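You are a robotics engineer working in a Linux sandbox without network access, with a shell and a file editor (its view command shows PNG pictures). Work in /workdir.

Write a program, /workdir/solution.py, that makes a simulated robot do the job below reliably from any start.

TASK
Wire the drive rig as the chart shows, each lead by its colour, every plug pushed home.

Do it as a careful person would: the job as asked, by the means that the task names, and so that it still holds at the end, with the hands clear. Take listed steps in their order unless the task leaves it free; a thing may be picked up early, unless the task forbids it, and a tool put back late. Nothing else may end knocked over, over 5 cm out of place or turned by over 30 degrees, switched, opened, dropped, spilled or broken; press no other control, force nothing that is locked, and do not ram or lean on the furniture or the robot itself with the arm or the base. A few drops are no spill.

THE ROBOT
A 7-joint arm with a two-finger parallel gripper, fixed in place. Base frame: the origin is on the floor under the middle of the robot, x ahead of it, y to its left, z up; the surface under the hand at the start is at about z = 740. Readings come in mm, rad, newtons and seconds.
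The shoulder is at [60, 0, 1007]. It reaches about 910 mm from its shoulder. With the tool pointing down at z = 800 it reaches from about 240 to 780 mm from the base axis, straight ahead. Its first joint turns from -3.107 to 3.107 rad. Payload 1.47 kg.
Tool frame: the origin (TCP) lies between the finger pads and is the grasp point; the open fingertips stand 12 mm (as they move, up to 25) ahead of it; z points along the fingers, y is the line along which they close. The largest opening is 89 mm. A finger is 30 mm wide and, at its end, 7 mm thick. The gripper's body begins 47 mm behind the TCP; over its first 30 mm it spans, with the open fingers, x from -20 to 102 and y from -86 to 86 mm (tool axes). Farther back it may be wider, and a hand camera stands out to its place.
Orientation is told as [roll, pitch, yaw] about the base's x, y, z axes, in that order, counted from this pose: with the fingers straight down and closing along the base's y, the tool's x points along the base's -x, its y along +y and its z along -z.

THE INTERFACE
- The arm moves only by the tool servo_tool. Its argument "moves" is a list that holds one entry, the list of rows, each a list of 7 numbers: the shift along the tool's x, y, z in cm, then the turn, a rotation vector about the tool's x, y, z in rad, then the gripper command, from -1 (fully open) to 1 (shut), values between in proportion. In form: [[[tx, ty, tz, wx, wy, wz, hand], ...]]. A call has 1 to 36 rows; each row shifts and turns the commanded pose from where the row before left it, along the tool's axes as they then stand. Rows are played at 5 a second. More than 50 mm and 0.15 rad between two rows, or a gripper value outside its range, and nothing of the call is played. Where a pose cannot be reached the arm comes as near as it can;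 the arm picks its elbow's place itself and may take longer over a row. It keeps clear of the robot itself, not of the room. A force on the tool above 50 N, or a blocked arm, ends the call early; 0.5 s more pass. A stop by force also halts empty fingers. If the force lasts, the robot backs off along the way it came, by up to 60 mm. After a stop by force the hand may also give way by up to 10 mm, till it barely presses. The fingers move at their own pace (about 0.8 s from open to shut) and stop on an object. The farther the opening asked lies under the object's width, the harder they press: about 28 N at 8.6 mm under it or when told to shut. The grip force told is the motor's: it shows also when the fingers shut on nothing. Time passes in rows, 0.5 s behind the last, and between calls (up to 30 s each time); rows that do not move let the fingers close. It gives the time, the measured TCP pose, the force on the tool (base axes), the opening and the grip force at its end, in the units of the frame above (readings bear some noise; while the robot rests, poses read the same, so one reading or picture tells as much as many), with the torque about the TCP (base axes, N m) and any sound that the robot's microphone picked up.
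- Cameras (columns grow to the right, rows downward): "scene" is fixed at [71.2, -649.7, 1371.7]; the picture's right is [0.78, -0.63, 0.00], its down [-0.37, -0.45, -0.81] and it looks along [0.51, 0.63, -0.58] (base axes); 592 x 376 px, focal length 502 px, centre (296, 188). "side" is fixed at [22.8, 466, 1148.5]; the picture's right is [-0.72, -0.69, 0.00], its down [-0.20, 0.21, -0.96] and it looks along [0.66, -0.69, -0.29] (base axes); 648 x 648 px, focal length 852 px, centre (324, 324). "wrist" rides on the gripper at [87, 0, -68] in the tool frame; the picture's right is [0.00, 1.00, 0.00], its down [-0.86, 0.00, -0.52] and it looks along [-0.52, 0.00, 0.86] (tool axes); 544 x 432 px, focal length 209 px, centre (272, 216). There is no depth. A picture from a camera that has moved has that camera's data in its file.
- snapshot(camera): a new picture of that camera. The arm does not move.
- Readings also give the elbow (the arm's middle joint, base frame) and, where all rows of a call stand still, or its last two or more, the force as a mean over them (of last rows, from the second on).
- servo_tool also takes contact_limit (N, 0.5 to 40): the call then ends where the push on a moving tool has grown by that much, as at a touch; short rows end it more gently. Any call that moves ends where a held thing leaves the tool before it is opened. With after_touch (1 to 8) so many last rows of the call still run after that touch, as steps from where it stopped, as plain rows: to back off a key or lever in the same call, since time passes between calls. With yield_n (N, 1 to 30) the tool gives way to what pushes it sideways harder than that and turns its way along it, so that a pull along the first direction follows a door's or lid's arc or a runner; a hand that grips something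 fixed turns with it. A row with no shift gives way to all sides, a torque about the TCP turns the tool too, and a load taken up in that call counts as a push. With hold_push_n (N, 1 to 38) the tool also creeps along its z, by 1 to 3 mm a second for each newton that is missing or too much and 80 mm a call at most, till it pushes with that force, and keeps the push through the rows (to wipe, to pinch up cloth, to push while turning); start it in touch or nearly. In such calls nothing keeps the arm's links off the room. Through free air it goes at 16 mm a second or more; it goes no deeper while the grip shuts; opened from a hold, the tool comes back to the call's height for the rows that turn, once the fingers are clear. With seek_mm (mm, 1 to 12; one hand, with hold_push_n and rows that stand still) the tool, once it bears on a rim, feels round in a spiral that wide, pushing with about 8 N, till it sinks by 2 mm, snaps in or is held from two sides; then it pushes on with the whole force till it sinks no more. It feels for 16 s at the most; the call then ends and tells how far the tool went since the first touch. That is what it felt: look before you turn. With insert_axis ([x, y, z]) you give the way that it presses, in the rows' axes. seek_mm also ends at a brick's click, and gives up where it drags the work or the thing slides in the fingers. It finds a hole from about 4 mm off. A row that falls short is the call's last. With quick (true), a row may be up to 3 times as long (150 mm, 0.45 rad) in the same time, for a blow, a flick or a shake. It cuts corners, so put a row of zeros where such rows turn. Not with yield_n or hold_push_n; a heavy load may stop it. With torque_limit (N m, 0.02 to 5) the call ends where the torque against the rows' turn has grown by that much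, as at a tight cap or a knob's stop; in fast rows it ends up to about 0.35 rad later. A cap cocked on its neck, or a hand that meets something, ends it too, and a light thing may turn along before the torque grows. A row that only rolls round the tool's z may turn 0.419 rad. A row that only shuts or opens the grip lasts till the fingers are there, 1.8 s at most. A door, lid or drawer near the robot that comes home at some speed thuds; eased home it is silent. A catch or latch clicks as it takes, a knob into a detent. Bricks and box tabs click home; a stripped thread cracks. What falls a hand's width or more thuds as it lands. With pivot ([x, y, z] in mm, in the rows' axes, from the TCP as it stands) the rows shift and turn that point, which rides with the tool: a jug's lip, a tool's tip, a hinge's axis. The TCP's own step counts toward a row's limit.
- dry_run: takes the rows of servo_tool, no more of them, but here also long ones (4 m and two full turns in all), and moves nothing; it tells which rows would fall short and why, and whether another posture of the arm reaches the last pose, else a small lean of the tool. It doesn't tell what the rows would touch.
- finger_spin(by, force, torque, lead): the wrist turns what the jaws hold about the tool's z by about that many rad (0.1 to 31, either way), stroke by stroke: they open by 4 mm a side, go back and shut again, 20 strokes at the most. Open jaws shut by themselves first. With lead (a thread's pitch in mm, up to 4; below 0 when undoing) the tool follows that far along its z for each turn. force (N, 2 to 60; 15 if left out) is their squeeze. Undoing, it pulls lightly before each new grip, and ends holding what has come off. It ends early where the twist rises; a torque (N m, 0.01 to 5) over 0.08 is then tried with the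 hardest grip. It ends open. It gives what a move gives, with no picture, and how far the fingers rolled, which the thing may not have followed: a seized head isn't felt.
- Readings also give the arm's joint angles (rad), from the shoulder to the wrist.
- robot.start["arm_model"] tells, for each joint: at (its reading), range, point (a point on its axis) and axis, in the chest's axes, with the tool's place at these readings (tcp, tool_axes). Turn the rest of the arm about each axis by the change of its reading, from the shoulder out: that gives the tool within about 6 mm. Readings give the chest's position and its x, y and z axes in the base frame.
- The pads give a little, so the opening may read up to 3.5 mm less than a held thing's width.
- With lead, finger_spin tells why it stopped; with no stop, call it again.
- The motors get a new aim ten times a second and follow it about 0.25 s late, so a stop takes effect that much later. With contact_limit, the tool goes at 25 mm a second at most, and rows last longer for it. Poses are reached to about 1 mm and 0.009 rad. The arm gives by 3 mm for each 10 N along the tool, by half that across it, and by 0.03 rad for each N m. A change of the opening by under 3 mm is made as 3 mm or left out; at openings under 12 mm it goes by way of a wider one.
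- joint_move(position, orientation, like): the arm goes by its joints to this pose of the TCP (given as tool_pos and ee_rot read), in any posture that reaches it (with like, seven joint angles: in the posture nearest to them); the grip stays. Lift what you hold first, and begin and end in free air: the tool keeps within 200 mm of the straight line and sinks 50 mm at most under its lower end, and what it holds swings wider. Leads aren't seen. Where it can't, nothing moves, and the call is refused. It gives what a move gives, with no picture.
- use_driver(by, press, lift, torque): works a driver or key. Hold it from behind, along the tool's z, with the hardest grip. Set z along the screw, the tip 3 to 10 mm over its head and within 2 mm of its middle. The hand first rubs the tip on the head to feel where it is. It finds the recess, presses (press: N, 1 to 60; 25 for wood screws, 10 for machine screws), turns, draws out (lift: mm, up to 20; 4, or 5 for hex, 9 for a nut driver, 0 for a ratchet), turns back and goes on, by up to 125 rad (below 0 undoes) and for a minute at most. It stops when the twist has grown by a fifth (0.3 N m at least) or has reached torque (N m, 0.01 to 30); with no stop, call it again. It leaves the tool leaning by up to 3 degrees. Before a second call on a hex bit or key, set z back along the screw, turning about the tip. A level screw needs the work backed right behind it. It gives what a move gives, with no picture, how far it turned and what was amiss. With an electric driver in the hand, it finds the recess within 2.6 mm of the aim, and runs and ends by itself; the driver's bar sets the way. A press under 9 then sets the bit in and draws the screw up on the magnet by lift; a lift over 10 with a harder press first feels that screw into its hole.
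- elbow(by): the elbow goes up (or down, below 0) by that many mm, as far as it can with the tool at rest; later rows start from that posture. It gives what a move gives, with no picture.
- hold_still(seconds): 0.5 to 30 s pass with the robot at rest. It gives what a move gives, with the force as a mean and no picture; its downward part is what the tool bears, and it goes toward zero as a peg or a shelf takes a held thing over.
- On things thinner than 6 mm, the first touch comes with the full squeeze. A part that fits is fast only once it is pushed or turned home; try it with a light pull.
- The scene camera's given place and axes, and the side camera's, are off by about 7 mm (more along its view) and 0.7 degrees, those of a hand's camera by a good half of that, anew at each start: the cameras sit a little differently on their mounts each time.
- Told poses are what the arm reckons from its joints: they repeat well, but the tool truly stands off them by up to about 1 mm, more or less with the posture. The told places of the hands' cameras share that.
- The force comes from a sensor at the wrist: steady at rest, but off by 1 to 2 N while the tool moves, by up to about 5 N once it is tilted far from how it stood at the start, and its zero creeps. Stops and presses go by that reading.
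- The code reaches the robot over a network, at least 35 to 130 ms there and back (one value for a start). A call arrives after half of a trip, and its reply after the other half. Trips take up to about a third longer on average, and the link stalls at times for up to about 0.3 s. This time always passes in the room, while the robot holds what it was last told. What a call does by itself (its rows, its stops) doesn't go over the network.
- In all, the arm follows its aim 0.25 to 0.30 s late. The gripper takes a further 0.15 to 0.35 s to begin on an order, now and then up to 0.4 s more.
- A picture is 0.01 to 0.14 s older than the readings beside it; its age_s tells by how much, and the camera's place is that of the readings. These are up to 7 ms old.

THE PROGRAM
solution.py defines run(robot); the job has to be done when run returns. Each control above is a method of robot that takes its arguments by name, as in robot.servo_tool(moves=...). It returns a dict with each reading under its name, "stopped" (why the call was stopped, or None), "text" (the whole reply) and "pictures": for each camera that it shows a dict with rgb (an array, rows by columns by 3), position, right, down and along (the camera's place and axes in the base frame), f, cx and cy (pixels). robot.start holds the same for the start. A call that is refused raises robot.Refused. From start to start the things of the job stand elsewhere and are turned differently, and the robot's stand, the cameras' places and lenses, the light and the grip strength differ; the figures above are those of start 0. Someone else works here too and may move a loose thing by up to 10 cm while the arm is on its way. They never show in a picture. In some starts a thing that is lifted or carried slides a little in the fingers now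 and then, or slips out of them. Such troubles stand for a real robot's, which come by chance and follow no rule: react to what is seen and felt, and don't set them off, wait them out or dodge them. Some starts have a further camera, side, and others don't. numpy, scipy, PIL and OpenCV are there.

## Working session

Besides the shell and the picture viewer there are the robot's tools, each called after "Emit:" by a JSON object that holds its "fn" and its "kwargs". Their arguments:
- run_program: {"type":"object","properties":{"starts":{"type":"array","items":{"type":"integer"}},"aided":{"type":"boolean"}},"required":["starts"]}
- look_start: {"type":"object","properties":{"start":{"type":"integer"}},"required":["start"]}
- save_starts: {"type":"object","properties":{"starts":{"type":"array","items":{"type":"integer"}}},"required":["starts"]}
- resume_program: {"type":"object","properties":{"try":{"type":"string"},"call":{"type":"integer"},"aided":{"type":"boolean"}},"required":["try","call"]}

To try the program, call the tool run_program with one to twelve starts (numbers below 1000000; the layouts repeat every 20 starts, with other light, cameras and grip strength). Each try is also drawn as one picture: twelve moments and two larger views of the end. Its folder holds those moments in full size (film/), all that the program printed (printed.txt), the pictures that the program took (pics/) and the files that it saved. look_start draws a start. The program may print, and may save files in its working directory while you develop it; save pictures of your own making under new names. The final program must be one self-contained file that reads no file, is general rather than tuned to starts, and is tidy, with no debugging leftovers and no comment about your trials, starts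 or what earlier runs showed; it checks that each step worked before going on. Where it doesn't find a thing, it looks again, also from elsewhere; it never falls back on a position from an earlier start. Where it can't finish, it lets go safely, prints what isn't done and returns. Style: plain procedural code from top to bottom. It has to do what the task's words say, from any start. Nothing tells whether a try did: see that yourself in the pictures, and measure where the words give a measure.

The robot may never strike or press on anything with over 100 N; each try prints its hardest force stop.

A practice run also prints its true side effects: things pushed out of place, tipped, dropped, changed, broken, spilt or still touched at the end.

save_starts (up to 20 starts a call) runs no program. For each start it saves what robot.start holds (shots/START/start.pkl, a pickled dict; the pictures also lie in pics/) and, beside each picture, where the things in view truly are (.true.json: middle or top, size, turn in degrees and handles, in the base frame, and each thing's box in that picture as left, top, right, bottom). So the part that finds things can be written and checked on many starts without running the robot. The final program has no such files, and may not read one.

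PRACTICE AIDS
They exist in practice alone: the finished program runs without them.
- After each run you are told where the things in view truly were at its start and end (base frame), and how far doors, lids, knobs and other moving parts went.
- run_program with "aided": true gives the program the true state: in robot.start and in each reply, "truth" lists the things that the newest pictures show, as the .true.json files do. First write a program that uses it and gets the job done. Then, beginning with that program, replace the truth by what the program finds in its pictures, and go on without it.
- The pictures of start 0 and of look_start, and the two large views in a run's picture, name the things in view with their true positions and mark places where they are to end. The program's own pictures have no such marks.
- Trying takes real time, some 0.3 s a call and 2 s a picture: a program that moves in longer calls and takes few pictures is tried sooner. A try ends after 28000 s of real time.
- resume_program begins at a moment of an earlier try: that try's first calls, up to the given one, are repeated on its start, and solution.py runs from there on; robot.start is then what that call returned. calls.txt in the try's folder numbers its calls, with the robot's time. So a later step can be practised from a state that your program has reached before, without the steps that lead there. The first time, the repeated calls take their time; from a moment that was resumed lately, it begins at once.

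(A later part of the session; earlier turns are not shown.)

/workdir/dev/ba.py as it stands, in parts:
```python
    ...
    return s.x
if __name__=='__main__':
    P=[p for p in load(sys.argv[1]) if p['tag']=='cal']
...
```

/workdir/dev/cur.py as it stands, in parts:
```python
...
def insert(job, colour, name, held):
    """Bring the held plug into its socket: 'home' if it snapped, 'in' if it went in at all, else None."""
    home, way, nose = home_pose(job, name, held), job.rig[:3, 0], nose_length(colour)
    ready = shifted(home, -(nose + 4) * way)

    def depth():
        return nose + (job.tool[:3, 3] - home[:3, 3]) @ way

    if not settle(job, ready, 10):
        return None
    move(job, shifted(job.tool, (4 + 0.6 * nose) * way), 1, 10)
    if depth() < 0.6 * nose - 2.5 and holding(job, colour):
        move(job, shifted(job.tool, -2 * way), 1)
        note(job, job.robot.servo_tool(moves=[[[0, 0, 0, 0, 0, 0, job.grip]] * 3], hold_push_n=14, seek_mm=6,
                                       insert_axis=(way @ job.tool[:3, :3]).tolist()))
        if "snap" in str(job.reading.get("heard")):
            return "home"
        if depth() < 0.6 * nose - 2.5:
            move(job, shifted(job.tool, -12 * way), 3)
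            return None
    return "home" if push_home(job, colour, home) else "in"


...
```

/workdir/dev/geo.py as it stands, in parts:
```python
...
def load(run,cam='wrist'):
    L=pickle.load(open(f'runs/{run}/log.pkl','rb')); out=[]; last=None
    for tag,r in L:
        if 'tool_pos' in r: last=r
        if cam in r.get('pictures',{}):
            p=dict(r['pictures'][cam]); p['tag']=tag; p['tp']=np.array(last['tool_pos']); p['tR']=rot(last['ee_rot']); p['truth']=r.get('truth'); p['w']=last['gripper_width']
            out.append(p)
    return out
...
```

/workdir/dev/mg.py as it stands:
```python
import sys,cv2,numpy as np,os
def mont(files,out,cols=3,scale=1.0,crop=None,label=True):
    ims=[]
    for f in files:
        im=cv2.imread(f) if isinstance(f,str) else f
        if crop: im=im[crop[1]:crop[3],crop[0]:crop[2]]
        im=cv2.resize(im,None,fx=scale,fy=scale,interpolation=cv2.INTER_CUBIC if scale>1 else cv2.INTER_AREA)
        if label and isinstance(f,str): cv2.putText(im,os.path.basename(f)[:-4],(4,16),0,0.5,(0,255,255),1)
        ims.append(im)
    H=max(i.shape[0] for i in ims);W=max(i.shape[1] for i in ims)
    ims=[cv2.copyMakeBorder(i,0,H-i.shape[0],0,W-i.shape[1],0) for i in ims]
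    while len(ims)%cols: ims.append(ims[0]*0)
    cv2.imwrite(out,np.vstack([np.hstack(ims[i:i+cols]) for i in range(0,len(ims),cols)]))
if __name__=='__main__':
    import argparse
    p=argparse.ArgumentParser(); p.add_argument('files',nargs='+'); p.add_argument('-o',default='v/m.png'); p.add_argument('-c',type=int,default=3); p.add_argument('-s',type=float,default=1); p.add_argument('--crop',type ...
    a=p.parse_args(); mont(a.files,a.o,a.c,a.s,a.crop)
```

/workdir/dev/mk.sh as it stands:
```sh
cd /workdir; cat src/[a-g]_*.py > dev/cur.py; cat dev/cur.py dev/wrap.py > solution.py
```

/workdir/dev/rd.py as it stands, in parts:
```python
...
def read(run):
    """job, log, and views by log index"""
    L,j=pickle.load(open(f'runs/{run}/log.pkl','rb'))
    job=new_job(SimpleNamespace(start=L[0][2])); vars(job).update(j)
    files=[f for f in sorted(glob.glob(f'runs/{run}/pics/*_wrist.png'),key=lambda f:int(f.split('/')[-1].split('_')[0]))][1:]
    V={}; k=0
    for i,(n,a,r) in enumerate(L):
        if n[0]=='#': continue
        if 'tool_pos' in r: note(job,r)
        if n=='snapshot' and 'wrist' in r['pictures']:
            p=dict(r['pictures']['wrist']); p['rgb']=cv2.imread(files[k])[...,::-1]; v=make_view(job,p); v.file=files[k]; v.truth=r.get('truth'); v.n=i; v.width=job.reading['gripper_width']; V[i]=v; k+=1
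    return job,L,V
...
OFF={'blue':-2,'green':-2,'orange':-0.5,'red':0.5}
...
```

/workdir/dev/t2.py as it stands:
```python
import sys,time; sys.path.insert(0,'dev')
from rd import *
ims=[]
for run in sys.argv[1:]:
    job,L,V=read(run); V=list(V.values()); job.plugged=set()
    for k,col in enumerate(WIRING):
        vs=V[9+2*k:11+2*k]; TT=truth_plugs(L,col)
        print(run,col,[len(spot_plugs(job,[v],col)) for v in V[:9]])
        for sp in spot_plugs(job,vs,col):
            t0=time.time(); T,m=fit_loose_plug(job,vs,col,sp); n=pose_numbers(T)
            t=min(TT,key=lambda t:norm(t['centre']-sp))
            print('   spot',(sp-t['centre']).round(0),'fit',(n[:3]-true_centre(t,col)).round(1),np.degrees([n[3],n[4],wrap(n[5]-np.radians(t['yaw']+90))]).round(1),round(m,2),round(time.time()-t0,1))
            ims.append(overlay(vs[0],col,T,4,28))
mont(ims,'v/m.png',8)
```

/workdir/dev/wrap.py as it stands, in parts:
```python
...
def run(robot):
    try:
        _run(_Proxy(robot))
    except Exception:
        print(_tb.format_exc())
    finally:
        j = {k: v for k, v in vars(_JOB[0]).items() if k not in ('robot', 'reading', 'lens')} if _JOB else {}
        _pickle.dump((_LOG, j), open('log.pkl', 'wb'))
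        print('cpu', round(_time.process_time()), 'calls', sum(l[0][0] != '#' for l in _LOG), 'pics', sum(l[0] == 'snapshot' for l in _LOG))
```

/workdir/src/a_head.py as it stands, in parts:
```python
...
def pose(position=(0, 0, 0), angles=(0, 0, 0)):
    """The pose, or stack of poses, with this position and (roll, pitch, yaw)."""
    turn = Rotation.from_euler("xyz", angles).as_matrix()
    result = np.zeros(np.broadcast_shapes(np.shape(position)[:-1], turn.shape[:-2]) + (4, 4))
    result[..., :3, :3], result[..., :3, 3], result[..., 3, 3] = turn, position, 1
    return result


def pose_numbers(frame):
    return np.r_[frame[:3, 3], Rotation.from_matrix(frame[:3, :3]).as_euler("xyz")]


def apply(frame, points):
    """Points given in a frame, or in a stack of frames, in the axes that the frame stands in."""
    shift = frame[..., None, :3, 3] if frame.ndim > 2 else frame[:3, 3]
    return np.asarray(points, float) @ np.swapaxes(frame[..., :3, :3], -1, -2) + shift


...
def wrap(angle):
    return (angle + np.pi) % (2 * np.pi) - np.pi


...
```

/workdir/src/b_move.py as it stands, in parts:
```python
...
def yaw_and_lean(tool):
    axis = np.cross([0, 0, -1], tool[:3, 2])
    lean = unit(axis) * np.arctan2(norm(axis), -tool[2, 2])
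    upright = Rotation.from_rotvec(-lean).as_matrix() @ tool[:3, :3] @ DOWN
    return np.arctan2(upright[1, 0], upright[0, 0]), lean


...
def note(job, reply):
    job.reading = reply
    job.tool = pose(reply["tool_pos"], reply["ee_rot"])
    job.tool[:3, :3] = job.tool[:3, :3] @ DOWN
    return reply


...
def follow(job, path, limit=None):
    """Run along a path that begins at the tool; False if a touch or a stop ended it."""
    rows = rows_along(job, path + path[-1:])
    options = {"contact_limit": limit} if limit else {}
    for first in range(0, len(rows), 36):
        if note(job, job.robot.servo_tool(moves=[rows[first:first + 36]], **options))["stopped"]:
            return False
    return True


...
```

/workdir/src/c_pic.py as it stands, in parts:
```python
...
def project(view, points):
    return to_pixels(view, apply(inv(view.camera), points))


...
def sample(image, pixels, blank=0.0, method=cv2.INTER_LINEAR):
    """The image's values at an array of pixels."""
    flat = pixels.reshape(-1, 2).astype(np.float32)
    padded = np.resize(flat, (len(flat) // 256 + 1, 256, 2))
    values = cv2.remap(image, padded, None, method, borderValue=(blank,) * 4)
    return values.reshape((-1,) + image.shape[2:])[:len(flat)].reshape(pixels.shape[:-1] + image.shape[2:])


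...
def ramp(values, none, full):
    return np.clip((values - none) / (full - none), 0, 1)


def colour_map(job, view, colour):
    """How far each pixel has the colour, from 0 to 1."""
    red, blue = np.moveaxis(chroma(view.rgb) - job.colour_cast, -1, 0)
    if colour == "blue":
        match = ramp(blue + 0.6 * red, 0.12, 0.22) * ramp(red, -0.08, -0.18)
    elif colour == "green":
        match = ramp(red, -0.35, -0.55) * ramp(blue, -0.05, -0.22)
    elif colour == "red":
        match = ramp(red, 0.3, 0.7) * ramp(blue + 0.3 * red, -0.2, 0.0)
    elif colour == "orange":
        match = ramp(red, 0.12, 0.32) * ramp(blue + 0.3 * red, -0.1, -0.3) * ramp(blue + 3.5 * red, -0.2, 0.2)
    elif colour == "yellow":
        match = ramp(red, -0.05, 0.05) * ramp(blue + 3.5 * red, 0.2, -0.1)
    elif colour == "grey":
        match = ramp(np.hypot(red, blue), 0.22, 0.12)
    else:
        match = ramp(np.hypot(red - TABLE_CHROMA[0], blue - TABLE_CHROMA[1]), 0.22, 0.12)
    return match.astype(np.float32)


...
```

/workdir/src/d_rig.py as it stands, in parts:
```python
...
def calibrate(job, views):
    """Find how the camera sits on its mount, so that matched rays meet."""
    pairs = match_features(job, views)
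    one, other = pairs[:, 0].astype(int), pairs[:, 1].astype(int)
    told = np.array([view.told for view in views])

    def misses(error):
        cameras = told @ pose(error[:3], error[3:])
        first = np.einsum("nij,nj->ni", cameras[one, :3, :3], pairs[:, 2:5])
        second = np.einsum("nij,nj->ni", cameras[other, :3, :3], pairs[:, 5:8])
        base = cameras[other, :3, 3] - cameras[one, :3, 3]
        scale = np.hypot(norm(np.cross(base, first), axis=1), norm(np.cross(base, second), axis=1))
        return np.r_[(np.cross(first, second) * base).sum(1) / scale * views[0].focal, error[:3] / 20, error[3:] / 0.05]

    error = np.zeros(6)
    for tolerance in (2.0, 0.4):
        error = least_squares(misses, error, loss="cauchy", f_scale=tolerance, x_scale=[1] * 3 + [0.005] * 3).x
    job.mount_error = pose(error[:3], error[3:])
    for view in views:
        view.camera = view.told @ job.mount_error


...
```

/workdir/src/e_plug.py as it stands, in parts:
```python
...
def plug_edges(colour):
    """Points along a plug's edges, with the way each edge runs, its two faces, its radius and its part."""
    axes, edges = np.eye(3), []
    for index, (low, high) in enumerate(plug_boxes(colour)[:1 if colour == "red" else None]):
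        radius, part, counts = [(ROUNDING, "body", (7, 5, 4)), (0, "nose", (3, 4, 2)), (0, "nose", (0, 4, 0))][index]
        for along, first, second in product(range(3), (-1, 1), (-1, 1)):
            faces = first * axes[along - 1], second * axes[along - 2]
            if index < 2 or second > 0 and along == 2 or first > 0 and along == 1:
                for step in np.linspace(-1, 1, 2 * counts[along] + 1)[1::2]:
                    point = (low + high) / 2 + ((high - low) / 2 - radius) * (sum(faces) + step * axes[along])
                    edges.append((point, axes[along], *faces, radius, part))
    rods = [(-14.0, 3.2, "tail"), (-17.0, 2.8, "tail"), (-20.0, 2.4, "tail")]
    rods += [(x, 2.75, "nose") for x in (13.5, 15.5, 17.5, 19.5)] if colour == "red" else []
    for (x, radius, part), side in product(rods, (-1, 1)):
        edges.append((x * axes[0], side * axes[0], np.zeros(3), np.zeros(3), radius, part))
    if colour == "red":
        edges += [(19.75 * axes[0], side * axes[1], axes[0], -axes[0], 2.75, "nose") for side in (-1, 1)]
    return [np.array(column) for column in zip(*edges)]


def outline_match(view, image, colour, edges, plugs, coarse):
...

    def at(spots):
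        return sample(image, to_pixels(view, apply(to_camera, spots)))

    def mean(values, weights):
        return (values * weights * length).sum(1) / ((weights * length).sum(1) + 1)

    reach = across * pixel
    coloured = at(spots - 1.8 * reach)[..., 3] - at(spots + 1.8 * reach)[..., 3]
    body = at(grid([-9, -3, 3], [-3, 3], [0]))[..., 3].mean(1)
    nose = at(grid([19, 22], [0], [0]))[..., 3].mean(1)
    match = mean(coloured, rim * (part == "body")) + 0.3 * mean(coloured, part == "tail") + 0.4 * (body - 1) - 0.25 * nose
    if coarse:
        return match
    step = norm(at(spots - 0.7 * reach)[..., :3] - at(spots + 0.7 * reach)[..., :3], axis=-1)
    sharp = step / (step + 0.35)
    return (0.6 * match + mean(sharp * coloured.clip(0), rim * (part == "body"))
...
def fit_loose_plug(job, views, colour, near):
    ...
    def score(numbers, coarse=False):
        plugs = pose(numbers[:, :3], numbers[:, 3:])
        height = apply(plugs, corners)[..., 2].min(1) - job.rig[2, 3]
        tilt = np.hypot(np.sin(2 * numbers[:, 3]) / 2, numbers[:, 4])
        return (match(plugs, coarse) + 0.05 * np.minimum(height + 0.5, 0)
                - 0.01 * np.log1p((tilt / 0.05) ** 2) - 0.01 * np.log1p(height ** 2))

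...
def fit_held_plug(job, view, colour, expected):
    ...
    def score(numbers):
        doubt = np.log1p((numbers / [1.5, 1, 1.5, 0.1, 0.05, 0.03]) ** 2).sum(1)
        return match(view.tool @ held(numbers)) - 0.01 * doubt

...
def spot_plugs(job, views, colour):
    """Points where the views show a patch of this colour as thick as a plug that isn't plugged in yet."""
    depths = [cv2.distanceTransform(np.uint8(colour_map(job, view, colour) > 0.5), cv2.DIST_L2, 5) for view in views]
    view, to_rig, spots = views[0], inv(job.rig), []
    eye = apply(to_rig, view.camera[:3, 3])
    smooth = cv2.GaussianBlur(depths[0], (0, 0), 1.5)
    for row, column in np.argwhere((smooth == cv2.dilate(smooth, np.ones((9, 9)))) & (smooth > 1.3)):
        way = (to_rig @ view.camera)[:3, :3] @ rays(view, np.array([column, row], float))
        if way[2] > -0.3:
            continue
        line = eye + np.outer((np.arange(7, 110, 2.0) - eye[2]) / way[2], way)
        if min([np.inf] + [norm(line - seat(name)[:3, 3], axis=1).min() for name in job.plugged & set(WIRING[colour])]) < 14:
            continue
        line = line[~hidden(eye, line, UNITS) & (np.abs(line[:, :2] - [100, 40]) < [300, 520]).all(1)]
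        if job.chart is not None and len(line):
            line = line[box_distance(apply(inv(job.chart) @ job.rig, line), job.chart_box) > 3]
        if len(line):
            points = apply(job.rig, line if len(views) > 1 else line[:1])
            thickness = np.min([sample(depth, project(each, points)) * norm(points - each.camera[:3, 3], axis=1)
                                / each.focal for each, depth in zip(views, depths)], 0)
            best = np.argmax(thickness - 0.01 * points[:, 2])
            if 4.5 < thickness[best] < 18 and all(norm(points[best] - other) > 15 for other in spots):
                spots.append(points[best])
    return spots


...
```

View /workdir/v/m.png

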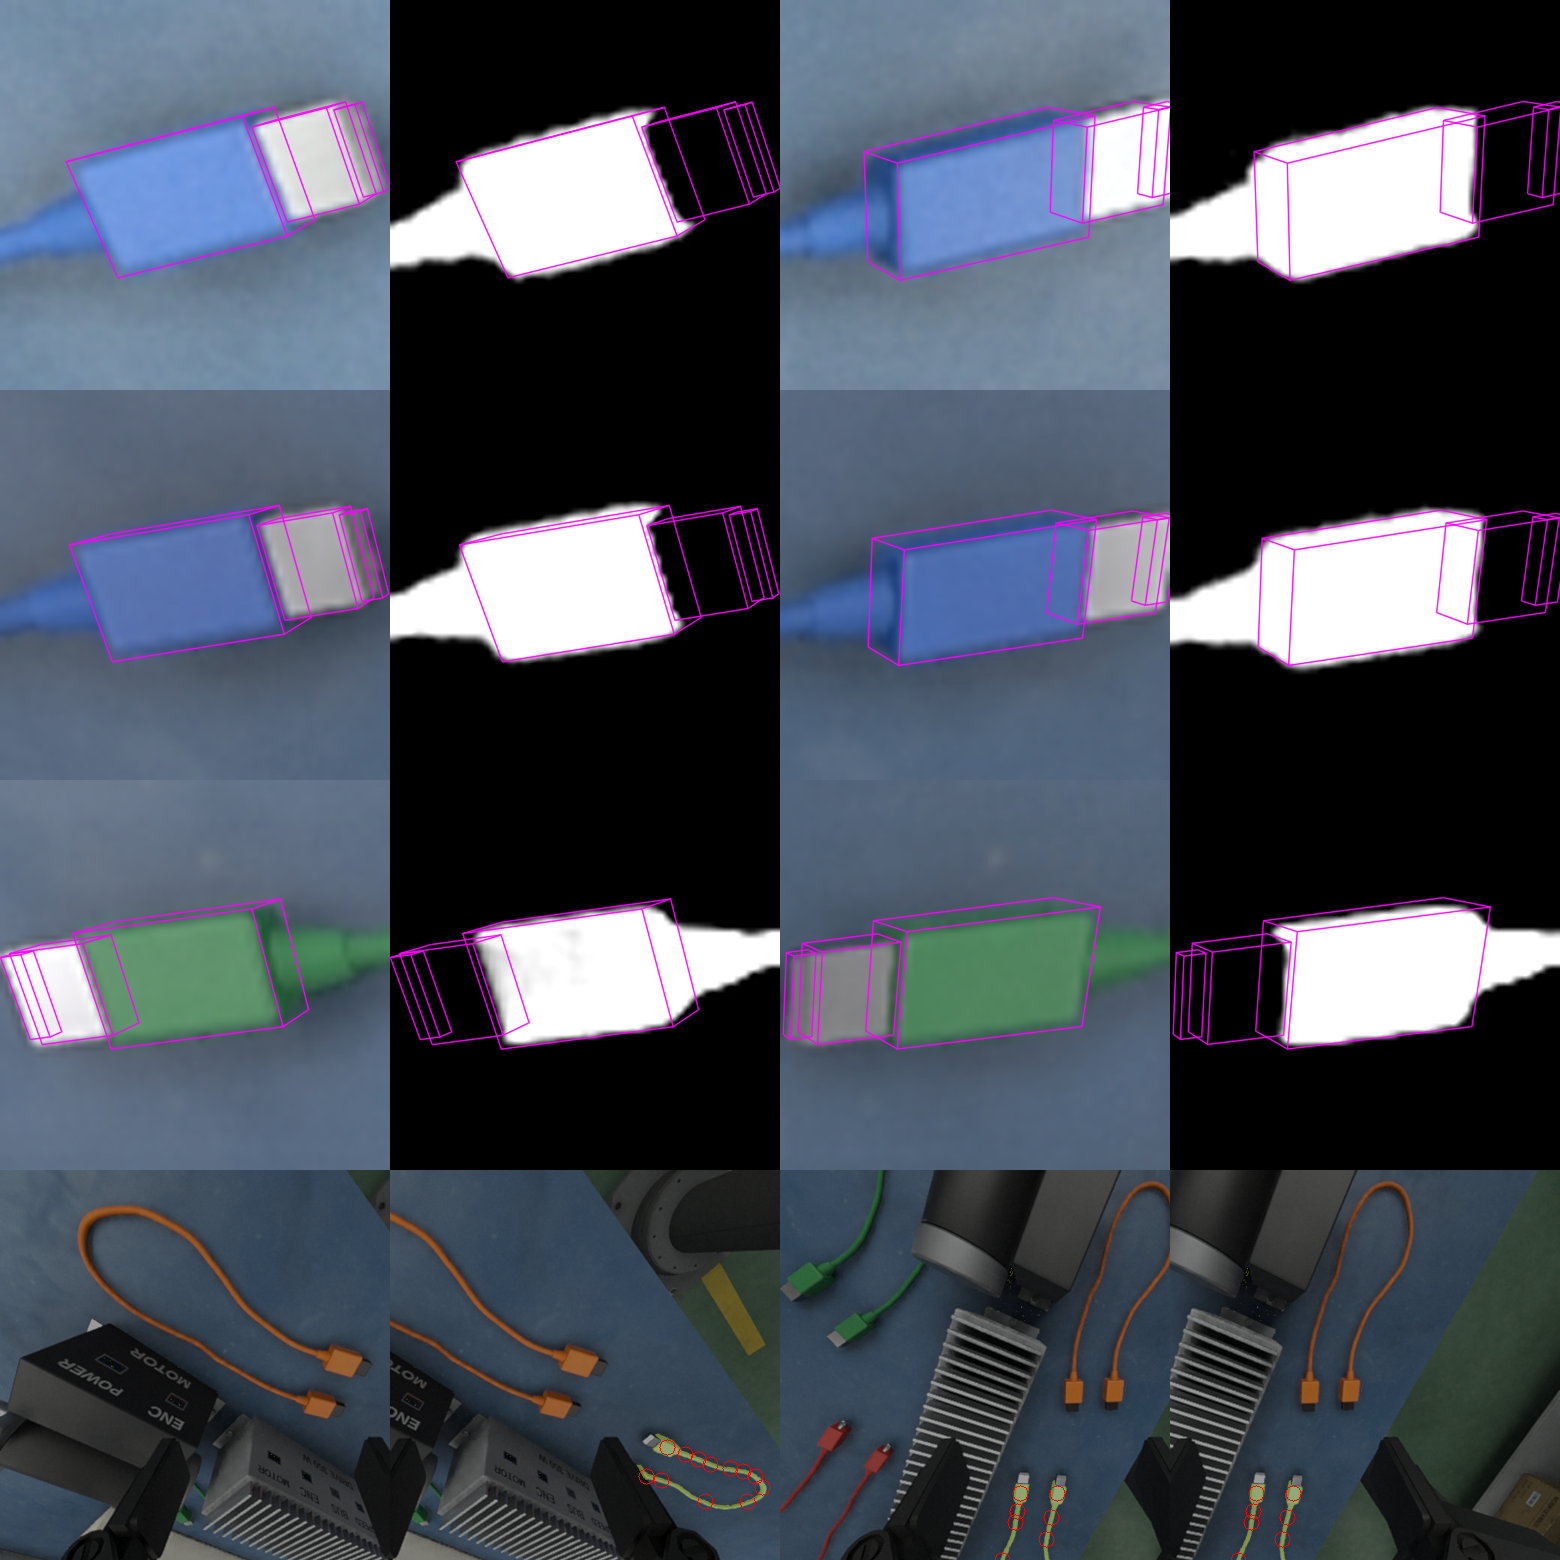

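```bash
cd /workdir; python3 - <<'E'
s=open('src/e_plug.py').read()
s=s.replace("at(spots + 1.8 * reach)","at(spots + 2.8 * reach)")
s=s.replace('[(-14.0, 3.2, "tail"), (-17.0, 2.8, "tail"), (-20.0, 2.4, "tail")]','[(-15.0, 3.7, "tail"), (-18.0, 3.2, "tail"), (-21.0, 2.7, "tail")]')
s=s.replace("- 0.01 * np.log1p((tilt / 0.05) ** 2) - 0.01 * np.log1p(height ** 2))","- 0.015 * np.log1p((tilt / 0.04) ** 2) - 0.03 * np.log1p(height ** 2))")
s=s.replace("- 0.01 * doubt","- 0.02 * doubt")
s=s.replace("""np.min([sample(depth, project(each, points)) * norm(points - each.camera[:3, 3], axis=1)
                                / each.focal for each, depth in zip(views, depths)], 0)""","""np.min([(sample(depth, project(each, points)) - 1) * apply(inv(each.camera), points)[:, 2]
                                / each.focal for each, depth in zip(views, depths)], 0)""")
s=s.replace("if 4.5 < thickness[best] < 18","if 4 < thickness[best] < 18")
open('src/e_plug.py','w').write(s)
s=open('src/c_pic.py').read()
s=s.replace("ramp(blue + 0.6 * red, 0.12, 0.22)","ramp(blue + 0.6 * red, 0.14, 0.25)")
open('src/c_pic.py','w').write(s)
E
sh dev/mk.sh; python3 dev/t5.py | head -7;  python3 dev/t2.py 007_start0 007_start1 | grep -A2 -E "blue|green"
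```

```text
blue [ 4.6  0.2 18.7] [-0.6 -4.2  0.9] 1.24 1.2
blue [ 4.   0.6 20.3] [-1.1 -3.9  0.5] 1.33 1.1
blue [ 5.2  0.3 18.7] [ 0.7 -1.3  0.1] 1.19 1.0
green [ 4.5  0.1 19.1] [-1.  -5.2  0. ] 0.84 1.0
green [ 0.7 -0.5 21.1] [  0.  -10.8  -0.3] 0.9 1.0
red [ 4.2 -0.3 27.6] [13.2 -5.1  0. ] 1.31 0.6
red [ 5.  0. 27.] [ 8.8 -2.8 -1. ] 1.34 0.6
007_start0 blue [2, 1, 2, 0, 2, 2, 1, 2, 2]
   spot [-1.  5.  1.] fit [0.1 1.3 3.2] [-83.2   6.3   1.1] 1.6 1.8
   spot [-2.  6.  1.] fit [-0.5  0.2  0.6] [0.6 0.9 0.3] 1.57 2.5
--
007_start0 green [2, 1, 0, 0, 2, 2, 2, 2, 0]
   spot [0. 1. 3.] fit [-0.7 -0.9  1.7] [-2.9  4.7  1.3] 1.49 2.8
007_start0 red [1, 0, 0, 0, 2, 2, 2, 2, 1]
--
007_start1 blue [2, 2, 2, 0, 2, 2, 2, 2, 3]
   spot [-1.  4. -0.] fit [-0.7  0.2  2.3] [-1.5  1.9  0.1] 1.69 2.0
   spot [-1.  2.  2.] fit [-0.4  0.6  1.5] [89.9  6.4 -1.7] 1.62 1.9
--
007_start1 green [2, 0, 0, 0, 2, 2, 2, 2, 1]
   spot [ -0. -13.  -0.] fit [-0.9 -0.5 -0.3] [-1.2  1.8 -0.1] 1.33 1.9
   spot [-1. -3. -0.] fit [-0.5 -1.1  1.9] [9.1 4.8 2. ] 1.54 1.9
```

Emit:
{"fn": "run_program", "kwargs": {"starts": [0], "aided": true}}

```text
start 0: the program ran to its end; ended at 724 s after 324 calls; force stops 0; side effects: none; picture: runs/008_start0/film.png
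truly, at the start (base frame, mm): blue rig lead middle [461.0, 9.0, 743.0]; blue plug middle [466.0, -117.0, 747.0], turned -167.0 degrees; blue plug middle [512.0, -106.0, 747.0], turned -167.0 degrees; red rig lead middle [733.0, 15.0, 743.0]; red plug middle [724.0, -108.0, 747.0], turned 165.0 degrees; green rig lead middle [710.0, -355.0, 743.0]; green plug middle [728.0, -227.0, 747.0], turned -34.0 degrees; green plug middle [768.0, -254.0, 747.0], turned -34.0 degrees; orange rig lead middle [504.0, -376.0, 743.0]; orange plug middle [460.0, -266.0, 747.0], turned 23.0 degrees; orange plug middle [505.0, -247.0, 747.0], turned 23.0 degrees
truly, at the end (base frame, mm): blue rig lead middle [455.0, 13.0, 771.0]; blue plug middle [548.0, -133.0, 782.0], turned 89.0 degrees; blue plug middle [548.0, 134.0, 782.0], turned -88.0 degrees; red rig lead middle [513.0, 37.0, 758.0]; red plug middle [545.0, -90.0, 781.0], turned -92.0 degrees; red plug middle [546.0, -4.0, 781.0], turned -90.0 degrees; green rig lead middle [495.0, -337.0, 775.0]; green plug middle [548.0, -217.0, 782.0], turned -90.0 degrees; green plug middle [548.0, -356.0, 782.0], turned -90.0 degrees; orange rig lead middle [437.0, -332.0, 761.0]; orange plug middle [548.0, -259.0, 782.0], turned -90.0 degrees; orange plug middle [548.0, -404.0, 782.0], turned -91.0 degrees
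All four leads are plugged in.
cpu 83 calls 325 pics 63
```

```bash
cd /workdir; cat > dev/an.py <<'E'
import sys; sys.path.insert(0,'dev')
from rd import *
def tp(r,col,near):
    T=[t for t in r.get('truth') or [] if t['name']==col+' plug']
    return min(T,key=lambda t:norm(t['centre']-near)) if T else None
def cmp(T,t,col):
    if t is None: return 'no truth'
    n=pose_numbers(T); d=T[:3,3]-OFF[col]*T[:3,0]-t['centre']
    return f"err {d.round(1)} T(yaw {t['yaw']+90:.0f} tilt {t['tilt']} z {t['foot_top_z']})"
def report(run,verbose=1):
    L,j=pickle.load(open(f'runs/{run}/log.pkl','rb')); rig=j['rig']; clock=0; last=None; snap=None; I=inv(rig); job=SimpleNamespace()
    print(run,'rig',pose_numbers(rig).round(3)[[0,1,2,5]],'cal',pose_numbers(j['mount_error']).round(3))
    clocks=[]
    for i,(n,a,r) in enumerate(L):
        if n[0]!='#':
            clock=r.get('clock',clock)
            if 'tool_pos' in r: note(job,r)
            if n=='snapshot': snap=r
            if n=='servo_tool' and verbose and (r['stopped'] or r.get('heard') or 'hold_push_n' in a or any('reach' in k for k in r)):
                print(f"      [{i}] {'SEEK' if 'hold_push_n' in a else ''} lim {a.get('contact_limit')} at {apply(I,r['tool_pos']).round(1)} F {r['contact_force']} w {r['gripper_width']} {str(r['stopped'])[:50]} | {r.get('heard','')} {r.get('the tool went since the first touch','')} {'OUT OF REACH' if any('reach' in k for k in r) else ''}")
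        clocks.append(clock)
        if n[0]!='#': continue
        A=a['args']; dt=f"t={clock:.0f}(+{clock-clocks[a['n0']-1]:.0f})"
        if n=='#fit_loose_plug':
            T,m=r; q=pose_numbers(I@T); print(f"  loose {A[2]} {len(A[1])}v {q[:3].round(0)} rpy {np.degrees(q[3:]).round(0)} m {m:.2f}",cmp(T,tp(snap,A[2],T[:3,3]),A[2]))
        elif n=='#fit_held_plug':
            H,m=r; F=pose(angles=(np.pi,0,0)); q=pose_numbers(H@F); e=pose_numbers(A[3]@F); T=job.tool@H
            print(f"  held {q[:3].round(1)} {np.degrees(q[3:]).round(0)} exp {e[:3].round(1)} {np.degrees(e[3:]).round(0)} m {m:.2f} w {job.reading['gripper_width']}",cmp(T,tp(snap,A[2],T[:3,3]),A[2]))
        elif n=='#gap_to_panel': print(f"  GAP {A[2]} {r if r is None else round(r,1)} {dt}")
        elif n in('#insert','#carry','#lay_down','#press_in'): print(f"  {n[1:]} {r} {dt}")
        elif n=='#pick_up': print(f"  pick {r is not None} w {job.reading['gripper_width']} lean {np.degrees(yaw_and_lean(job.tool)[1][:2]).round(0)} {dt}")
        elif n=='#find_plug': print(f"  find {A[1]} {r[0] is not None} {dt}")
        elif n=='#reachable' and not r: print('  unreachable',L[i-1][2]['text'][:150])
        elif n=='#fit_sockets': print('  sockets',round(r[1],2),dt)
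if __name__=='__main__':
    for run in sys.argv[1:]: report(run)
E
python3 - <<'E'
s=open('dev/wrap.py').read()
print('tuple' in s)
E
python3 dev/an.py 008_start0; ls -l --time-style=full-iso runs/008_start0/pics | awk '{print $7,$9}' | sed -n '5p;20p;60p;120p'
```

```text
True
008_start0 rig [ 559.224 -175.062  740.683   -0.002] cal [ 0.874 -3.857  4.64  -0.003 -0.004  0.008]
  sockets 0.47 t=28(+0)
  loose blue 2v [-48.  71.   7.] rpy [ -0.   3. -77.] m 1.59 err [-0.   0.2  0.9] T(yaw -77 tilt 90 z [740.0, 754.0])
  find blue True t=45(+9)
  loose blue 3v [-48.  71.   7.] rpy [ -0.   3. -77.] m 1.48 err [-0.   0.2  1. ] T(yaw -77 tilt 90 z [740.0, 754.0])
  pick True w 15.9 lean [ -9. -17.] t=67(+22)
  carry True t=80(+12)
  held [ 4.5  0.8 27.3] [ -5. -17.   2.] exp [ 5.2  0.  27.5] [-15. -15.  -0.] m 1.02 w 15.9 err [-1.1  0.1  1.1] T(yaw -3 tilt 93 z [798.0, 815.0])
      [56]  lim 10 at [-37. 309.  66.] F [-1.1, 0.3, 0.1] w 15.7 stopped in row 12: the force on the tool changed b |   
      [58] SEEK lim None at [-30.5 306.7  71.5] F [-0.4, -0.1, -1.6] w 15.1 stopped in row 3: it sank and bears again, or is h |  [6.3, -2.3, 5.0] 
      [65]  lim 30 at [-23.  306.9  69. ] F [-16.7, -0.5, 3.1] w 15.1 None | snap  
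  insert home t=114(+34)
  GAP speed OUT 1.5 t=120(+2)
  loose blue 2v [-121.   61.    7.] rpy [ -0.   1. -87.] m 1.48 err [-0.2 -0.9  0.3] T(yaw 93 tilt 90 z [740.0, 754.0])
  find blue True t=128(+8)
  loose blue 3v [-121.   61.    7.] rpy [ -0.   1. -87.] m 1.39 err [-0.2 -0.7  0.6] T(yaw 93 tilt 90 z [740.0, 754.0])
  pick True w 15.1 lean [1. 0.] t=147(+19)
  carry True t=154(+6)
  held [ 4.2  0.3 19.8] [-0. -1.  0.] exp [ 5.   0.  19.7] [-0.  0.  0.] m 1.25 w 15.1 err [ 0.3 -0.3  0.1] T(yaw 179 tilt 90 z [801.0, 815.0])
      [106] SEEK lim None at [-21.3  41.1  61. ] F [-1.6, 0.9, -0.6] w 14.9 stopped in row 3: it sank and bears again, or is h |  [4.0, -0.6, 0.0] 
      [109]  lim 30 at [-17.2  41.1  61.2] F [-11.0, 1.1, 4.1] w 14.9 None | snap  
  insert home t=179(+25)
  GAP drive SPEED 0.9 t=185(+2)
  loose orange 2v [-55. -73.   7.] rpy [  0.   1. 113.] m 1.76 err [-1.  -0.9  0.4] T(yaw 113 tilt 90 z [740.0, 754.0])
  find orange True t=192(+7)
  loose orange 3v [-55. -73.   7.] rpy [ -0.   1. 113.] m 1.61 err [-0.8 -0.9  0.5] T(yaw 113 tilt 90 z [740.0, 754.0])
  pick True w 21.3 lean [-11. -15.] t=213(+21)
  carry True t=224(+9)
  held [ 7.9 -0.4 25.4] [ 8. 14. -0.] exp [ 9.1  0.  24.4] [10. 15. -0.] m 1.19 w 20.8 err [-2.1 -0.3 -0.2] T(yaw -1 tilt 91 z [800.0, 814.0])
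      [150] SEEK lim None at [ -17.5 -226.6   68.8] F [-10.5, 5.3, 2.5] w 20.5 None |  [5.3, -1.3, 1.8] 
  insert in t=262(+38)
  GAP motor POWER 1.8 t=268(+2)
      [174]  lim 30 at [ -19.  -228.8   58.7] F [-9.7, 2.5, 4.1] w 20.0 None | snap  
  press_in home t=287(+19)
  GAP motor POWER -1.5 t=289(+2)
  loose orange 2v [-98. -97.   7.] rpy [  0.   1. 108.] m 1.75 err [-0.  -1.   0.3] T(yaw 109 tilt 90 z [740.0, 754.0])
  find orange True t=296(+6)
  loose orange 3v [-98. -97.   7.] rpy [  1.   1. 109.] m 1.62 err [ 0.1 -1.   0.4] T(yaw 109 tilt 90 z [740.0, 754.0])
  pick True w 20.0 lean [-1.  0.] t=316(+20)
  carry True t=324(+6)
  held [ 3.7  0.1 20.3] [-0. -2. -0.] exp [ 5.4  0.  19.5] [ 0. -0.  0.] m 1.57 w 20.0 err [-1.6 -0.3 -0.5] T(yaw 1 tilt 90 z [800.0, 814.0])
      [218] SEEK lim None at [-17.1 -84.   61.5] F [-1.5, 0.3, -2.3] w 20.0 stopped in row 3: it sank and bears again, or is h | snap [6.4, 0.6, 1.0] 
  insert home t=348(+24)
  GAP drive MOTOR -0.3 t=353(+2)
  loose green 2v [167. -53.   7.] rpy [ 1.  1. 57.] m 1.30 err [-0.4  0.7  0.2] T(yaw 56 tilt 90 z [740.0, 754.0])
  find green True t=360(+7)
  loose green 3v [167. -53.   7.] rpy [ 1.  1. 57.] m 1.20 err [-0.5  0.7  0.4] T(yaw 56 tilt 90 z [740.0, 754.0])
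  pick True w 15.1 lean [-1.  1.] t=378(+18)
  carry True t=396(+16)
  held [ 4.8  0.2 19.1] [-1. -2. -0.] exp [ 4.7  0.  19.1] [0. 0. 0.] m 1.15 w 15.1 err [ 1.3 -0.2  1.1] T(yaw 0 tilt 91 z [799.0, 814.0])
      [259] SEEK lim None at [-19.7 -42.6  60.8] F [-6.8, -0.5, 0.3] w 15.1 None |  [6.2, -0.4, 0.5] 
      [261]  lim 30 at [-16.8 -42.2  60.9] F [-9.2, 0.2, 1.0] w 15.1 None | snap  
  insert home t=428(+32)
  GAP drive ENC -0.1 t=434(+2)
  loose green 2v [200. -69.  12.] rpy [-31.  12.  19.] m 1.39 err [ 0.2  0.3 -0.6] T(yaw 28 tilt 75 z [737.0, 768.0])
  find green True t=445(+11)
  loose green 3v [200. -69.  12.] rpy [-30.  13.  18.] m 1.30 err [ 0.1  0.4 -0.7] T(yaw 28 tilt 75 z [737.0, 768.0])
  pick True w 15.1 lean [-28.  -8.] t=462(+17)
  carry True t=481(+18)
  held [ 4.3 -0.3 23.9] [  0. -14.   0.] exp [ 4.9  0.  23.9] [ -0. -10.  -0.] m 1.15 w 15.1 err [-1.  -0.2 -0.6] T(yaw 0 tilt 87 z [800.0, 817.0])
      [305]  lim 30 at [ -22.6 -181.4   63.3] F [-10.4, 1.9, 1.7] w 15.1 None | snap  
  insert home t=497(+16)
  GAP motor ENC -1.8 t=503(+2)
  loose red 2v [118.  81.   7.] rpy [   0.    3. -104.] m 1.46 err [-0.5  0.8  0.8] T(yaw 255 tilt 90 z [740.0, 754.0])
  find red True t=513(+10)
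  loose red 3v [118.  80.   7.] rpy [   0.    1. -106.] m 1.43 err [-0.8  0.3  0.6] T(yaw 255 tilt 90 z [740.0, 754.0])
  pick True w 15.9 lean [-5. 16.] t=532(+20)
  carry True t=547(+13)
  held [ 3.3 -0.9 27.2] [ 10. -11.  -2.] exp [ 4.  0. 27.] [ 15. -10.  -0.] m 1.43 w 15.9 err [-1.6 -0.2  0. ] T(yaw 1 tilt 91 z [800.0, 815.0])
      [347] SEEK lim None at [-24.7  89.5  70.9] F [-11.9, 13.5, 4.2] w 15.1 None |  [3.3, 1.3, 3.6] 
      [350]  lim 30 at [-20.   88.9  69.7] F [-17.0, 13.9, 4.7] w 15.1 None | snap  
  insert home t=578(+30)
  GAP drive POWER 1.0 t=584(+2)
  loose red 2v [143. 131.   8.] rpy [  3.   4. -71.] m 1.48 err [-0.7  0.6  0.5] T(yaw -71 tilt 86 z [739.0, 757.0])
  find red True t=593(+9)
  loose red 3v [143. 132.   8.] rpy [ -2.   5. -72.] m 1.44 err [-0.7  0.8  0.5] T(yaw -71 tilt 86 z [739.0, 757.0])
  pick True w 15.1 lean [4. 4.] t=608(+15)
      [383]  lim 8 at [  1.7 164.4 135.6] F [3.1, 3.1, -1.7] w 15.1 stopped in row 25: the force on the tool changed b |   
      [384]  lim 14 at [-18.  168.3 173.2] F [-0.5, 0.3, -0.2] w 15.1 stopped in row 8: the force on the tool changed by |   
  carry False t=623(+14)
  carry True t=630(+7)
      [388]  lim 4 at [-85.3 170.8  27.5] F [-0.7, 0.2, 0.1] w 15.1 stopped in row 11: the force on the tool changed b |   
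  lay_down None t=636(+13)
  loose red 2v [-81. 167.  13.] rpy [-66. -18.   1.] m 1.56 err [-0.4  0.9  0.1] T(yaw 7 tilt 105 z [737.0, 768.0])
  find red True t=643(+7)
  loose red 3v [-82. 166.  11.] rpy [ 26. -11.   1.] m 1.47 err [-1.2  0.4 -1. ] T(yaw 7 tilt 105 z [737.0, 768.0])
  pick True w 15.1 lean [26.  0.] t=659(+15)
  carry True t=665(+5)
  held [ 5.5 -0.2 23. ] [ 1.  8. -0.] exp [ 5.7  0.  23. ] [ 0. 10.  0.] m 1.24 w 15.1 err [-1.8  0.  -0.2] T(yaw 0 tilt 94 z [799.0, 817.0])
      [424] SEEK lim None at [-20.3 171.5  63.3] F [-2.5, -0.2, -0.3] w 15.1 stopped in row 3: it sank and bears again, or is h |  [1.8, 0.2, -0.3] 
      [428]  lim 30 at [-16.2 171.4  63.3] F [-18.9, 1.5, 9.1] w 14.9 None | snap  
  insert home t=689(+24)
  GAP supply 24 V 2.1 t=695(+2)
  press_in in t=720(+25)
  GAP supply 24 V 0.8 t=722(+2)
00:00:00.000000000 000_side.png
00:00:00.000000000 017_wrist.json
00:00:00.000000000 145_wrist.json
00:00:00.000000000 318_wrist.json
```

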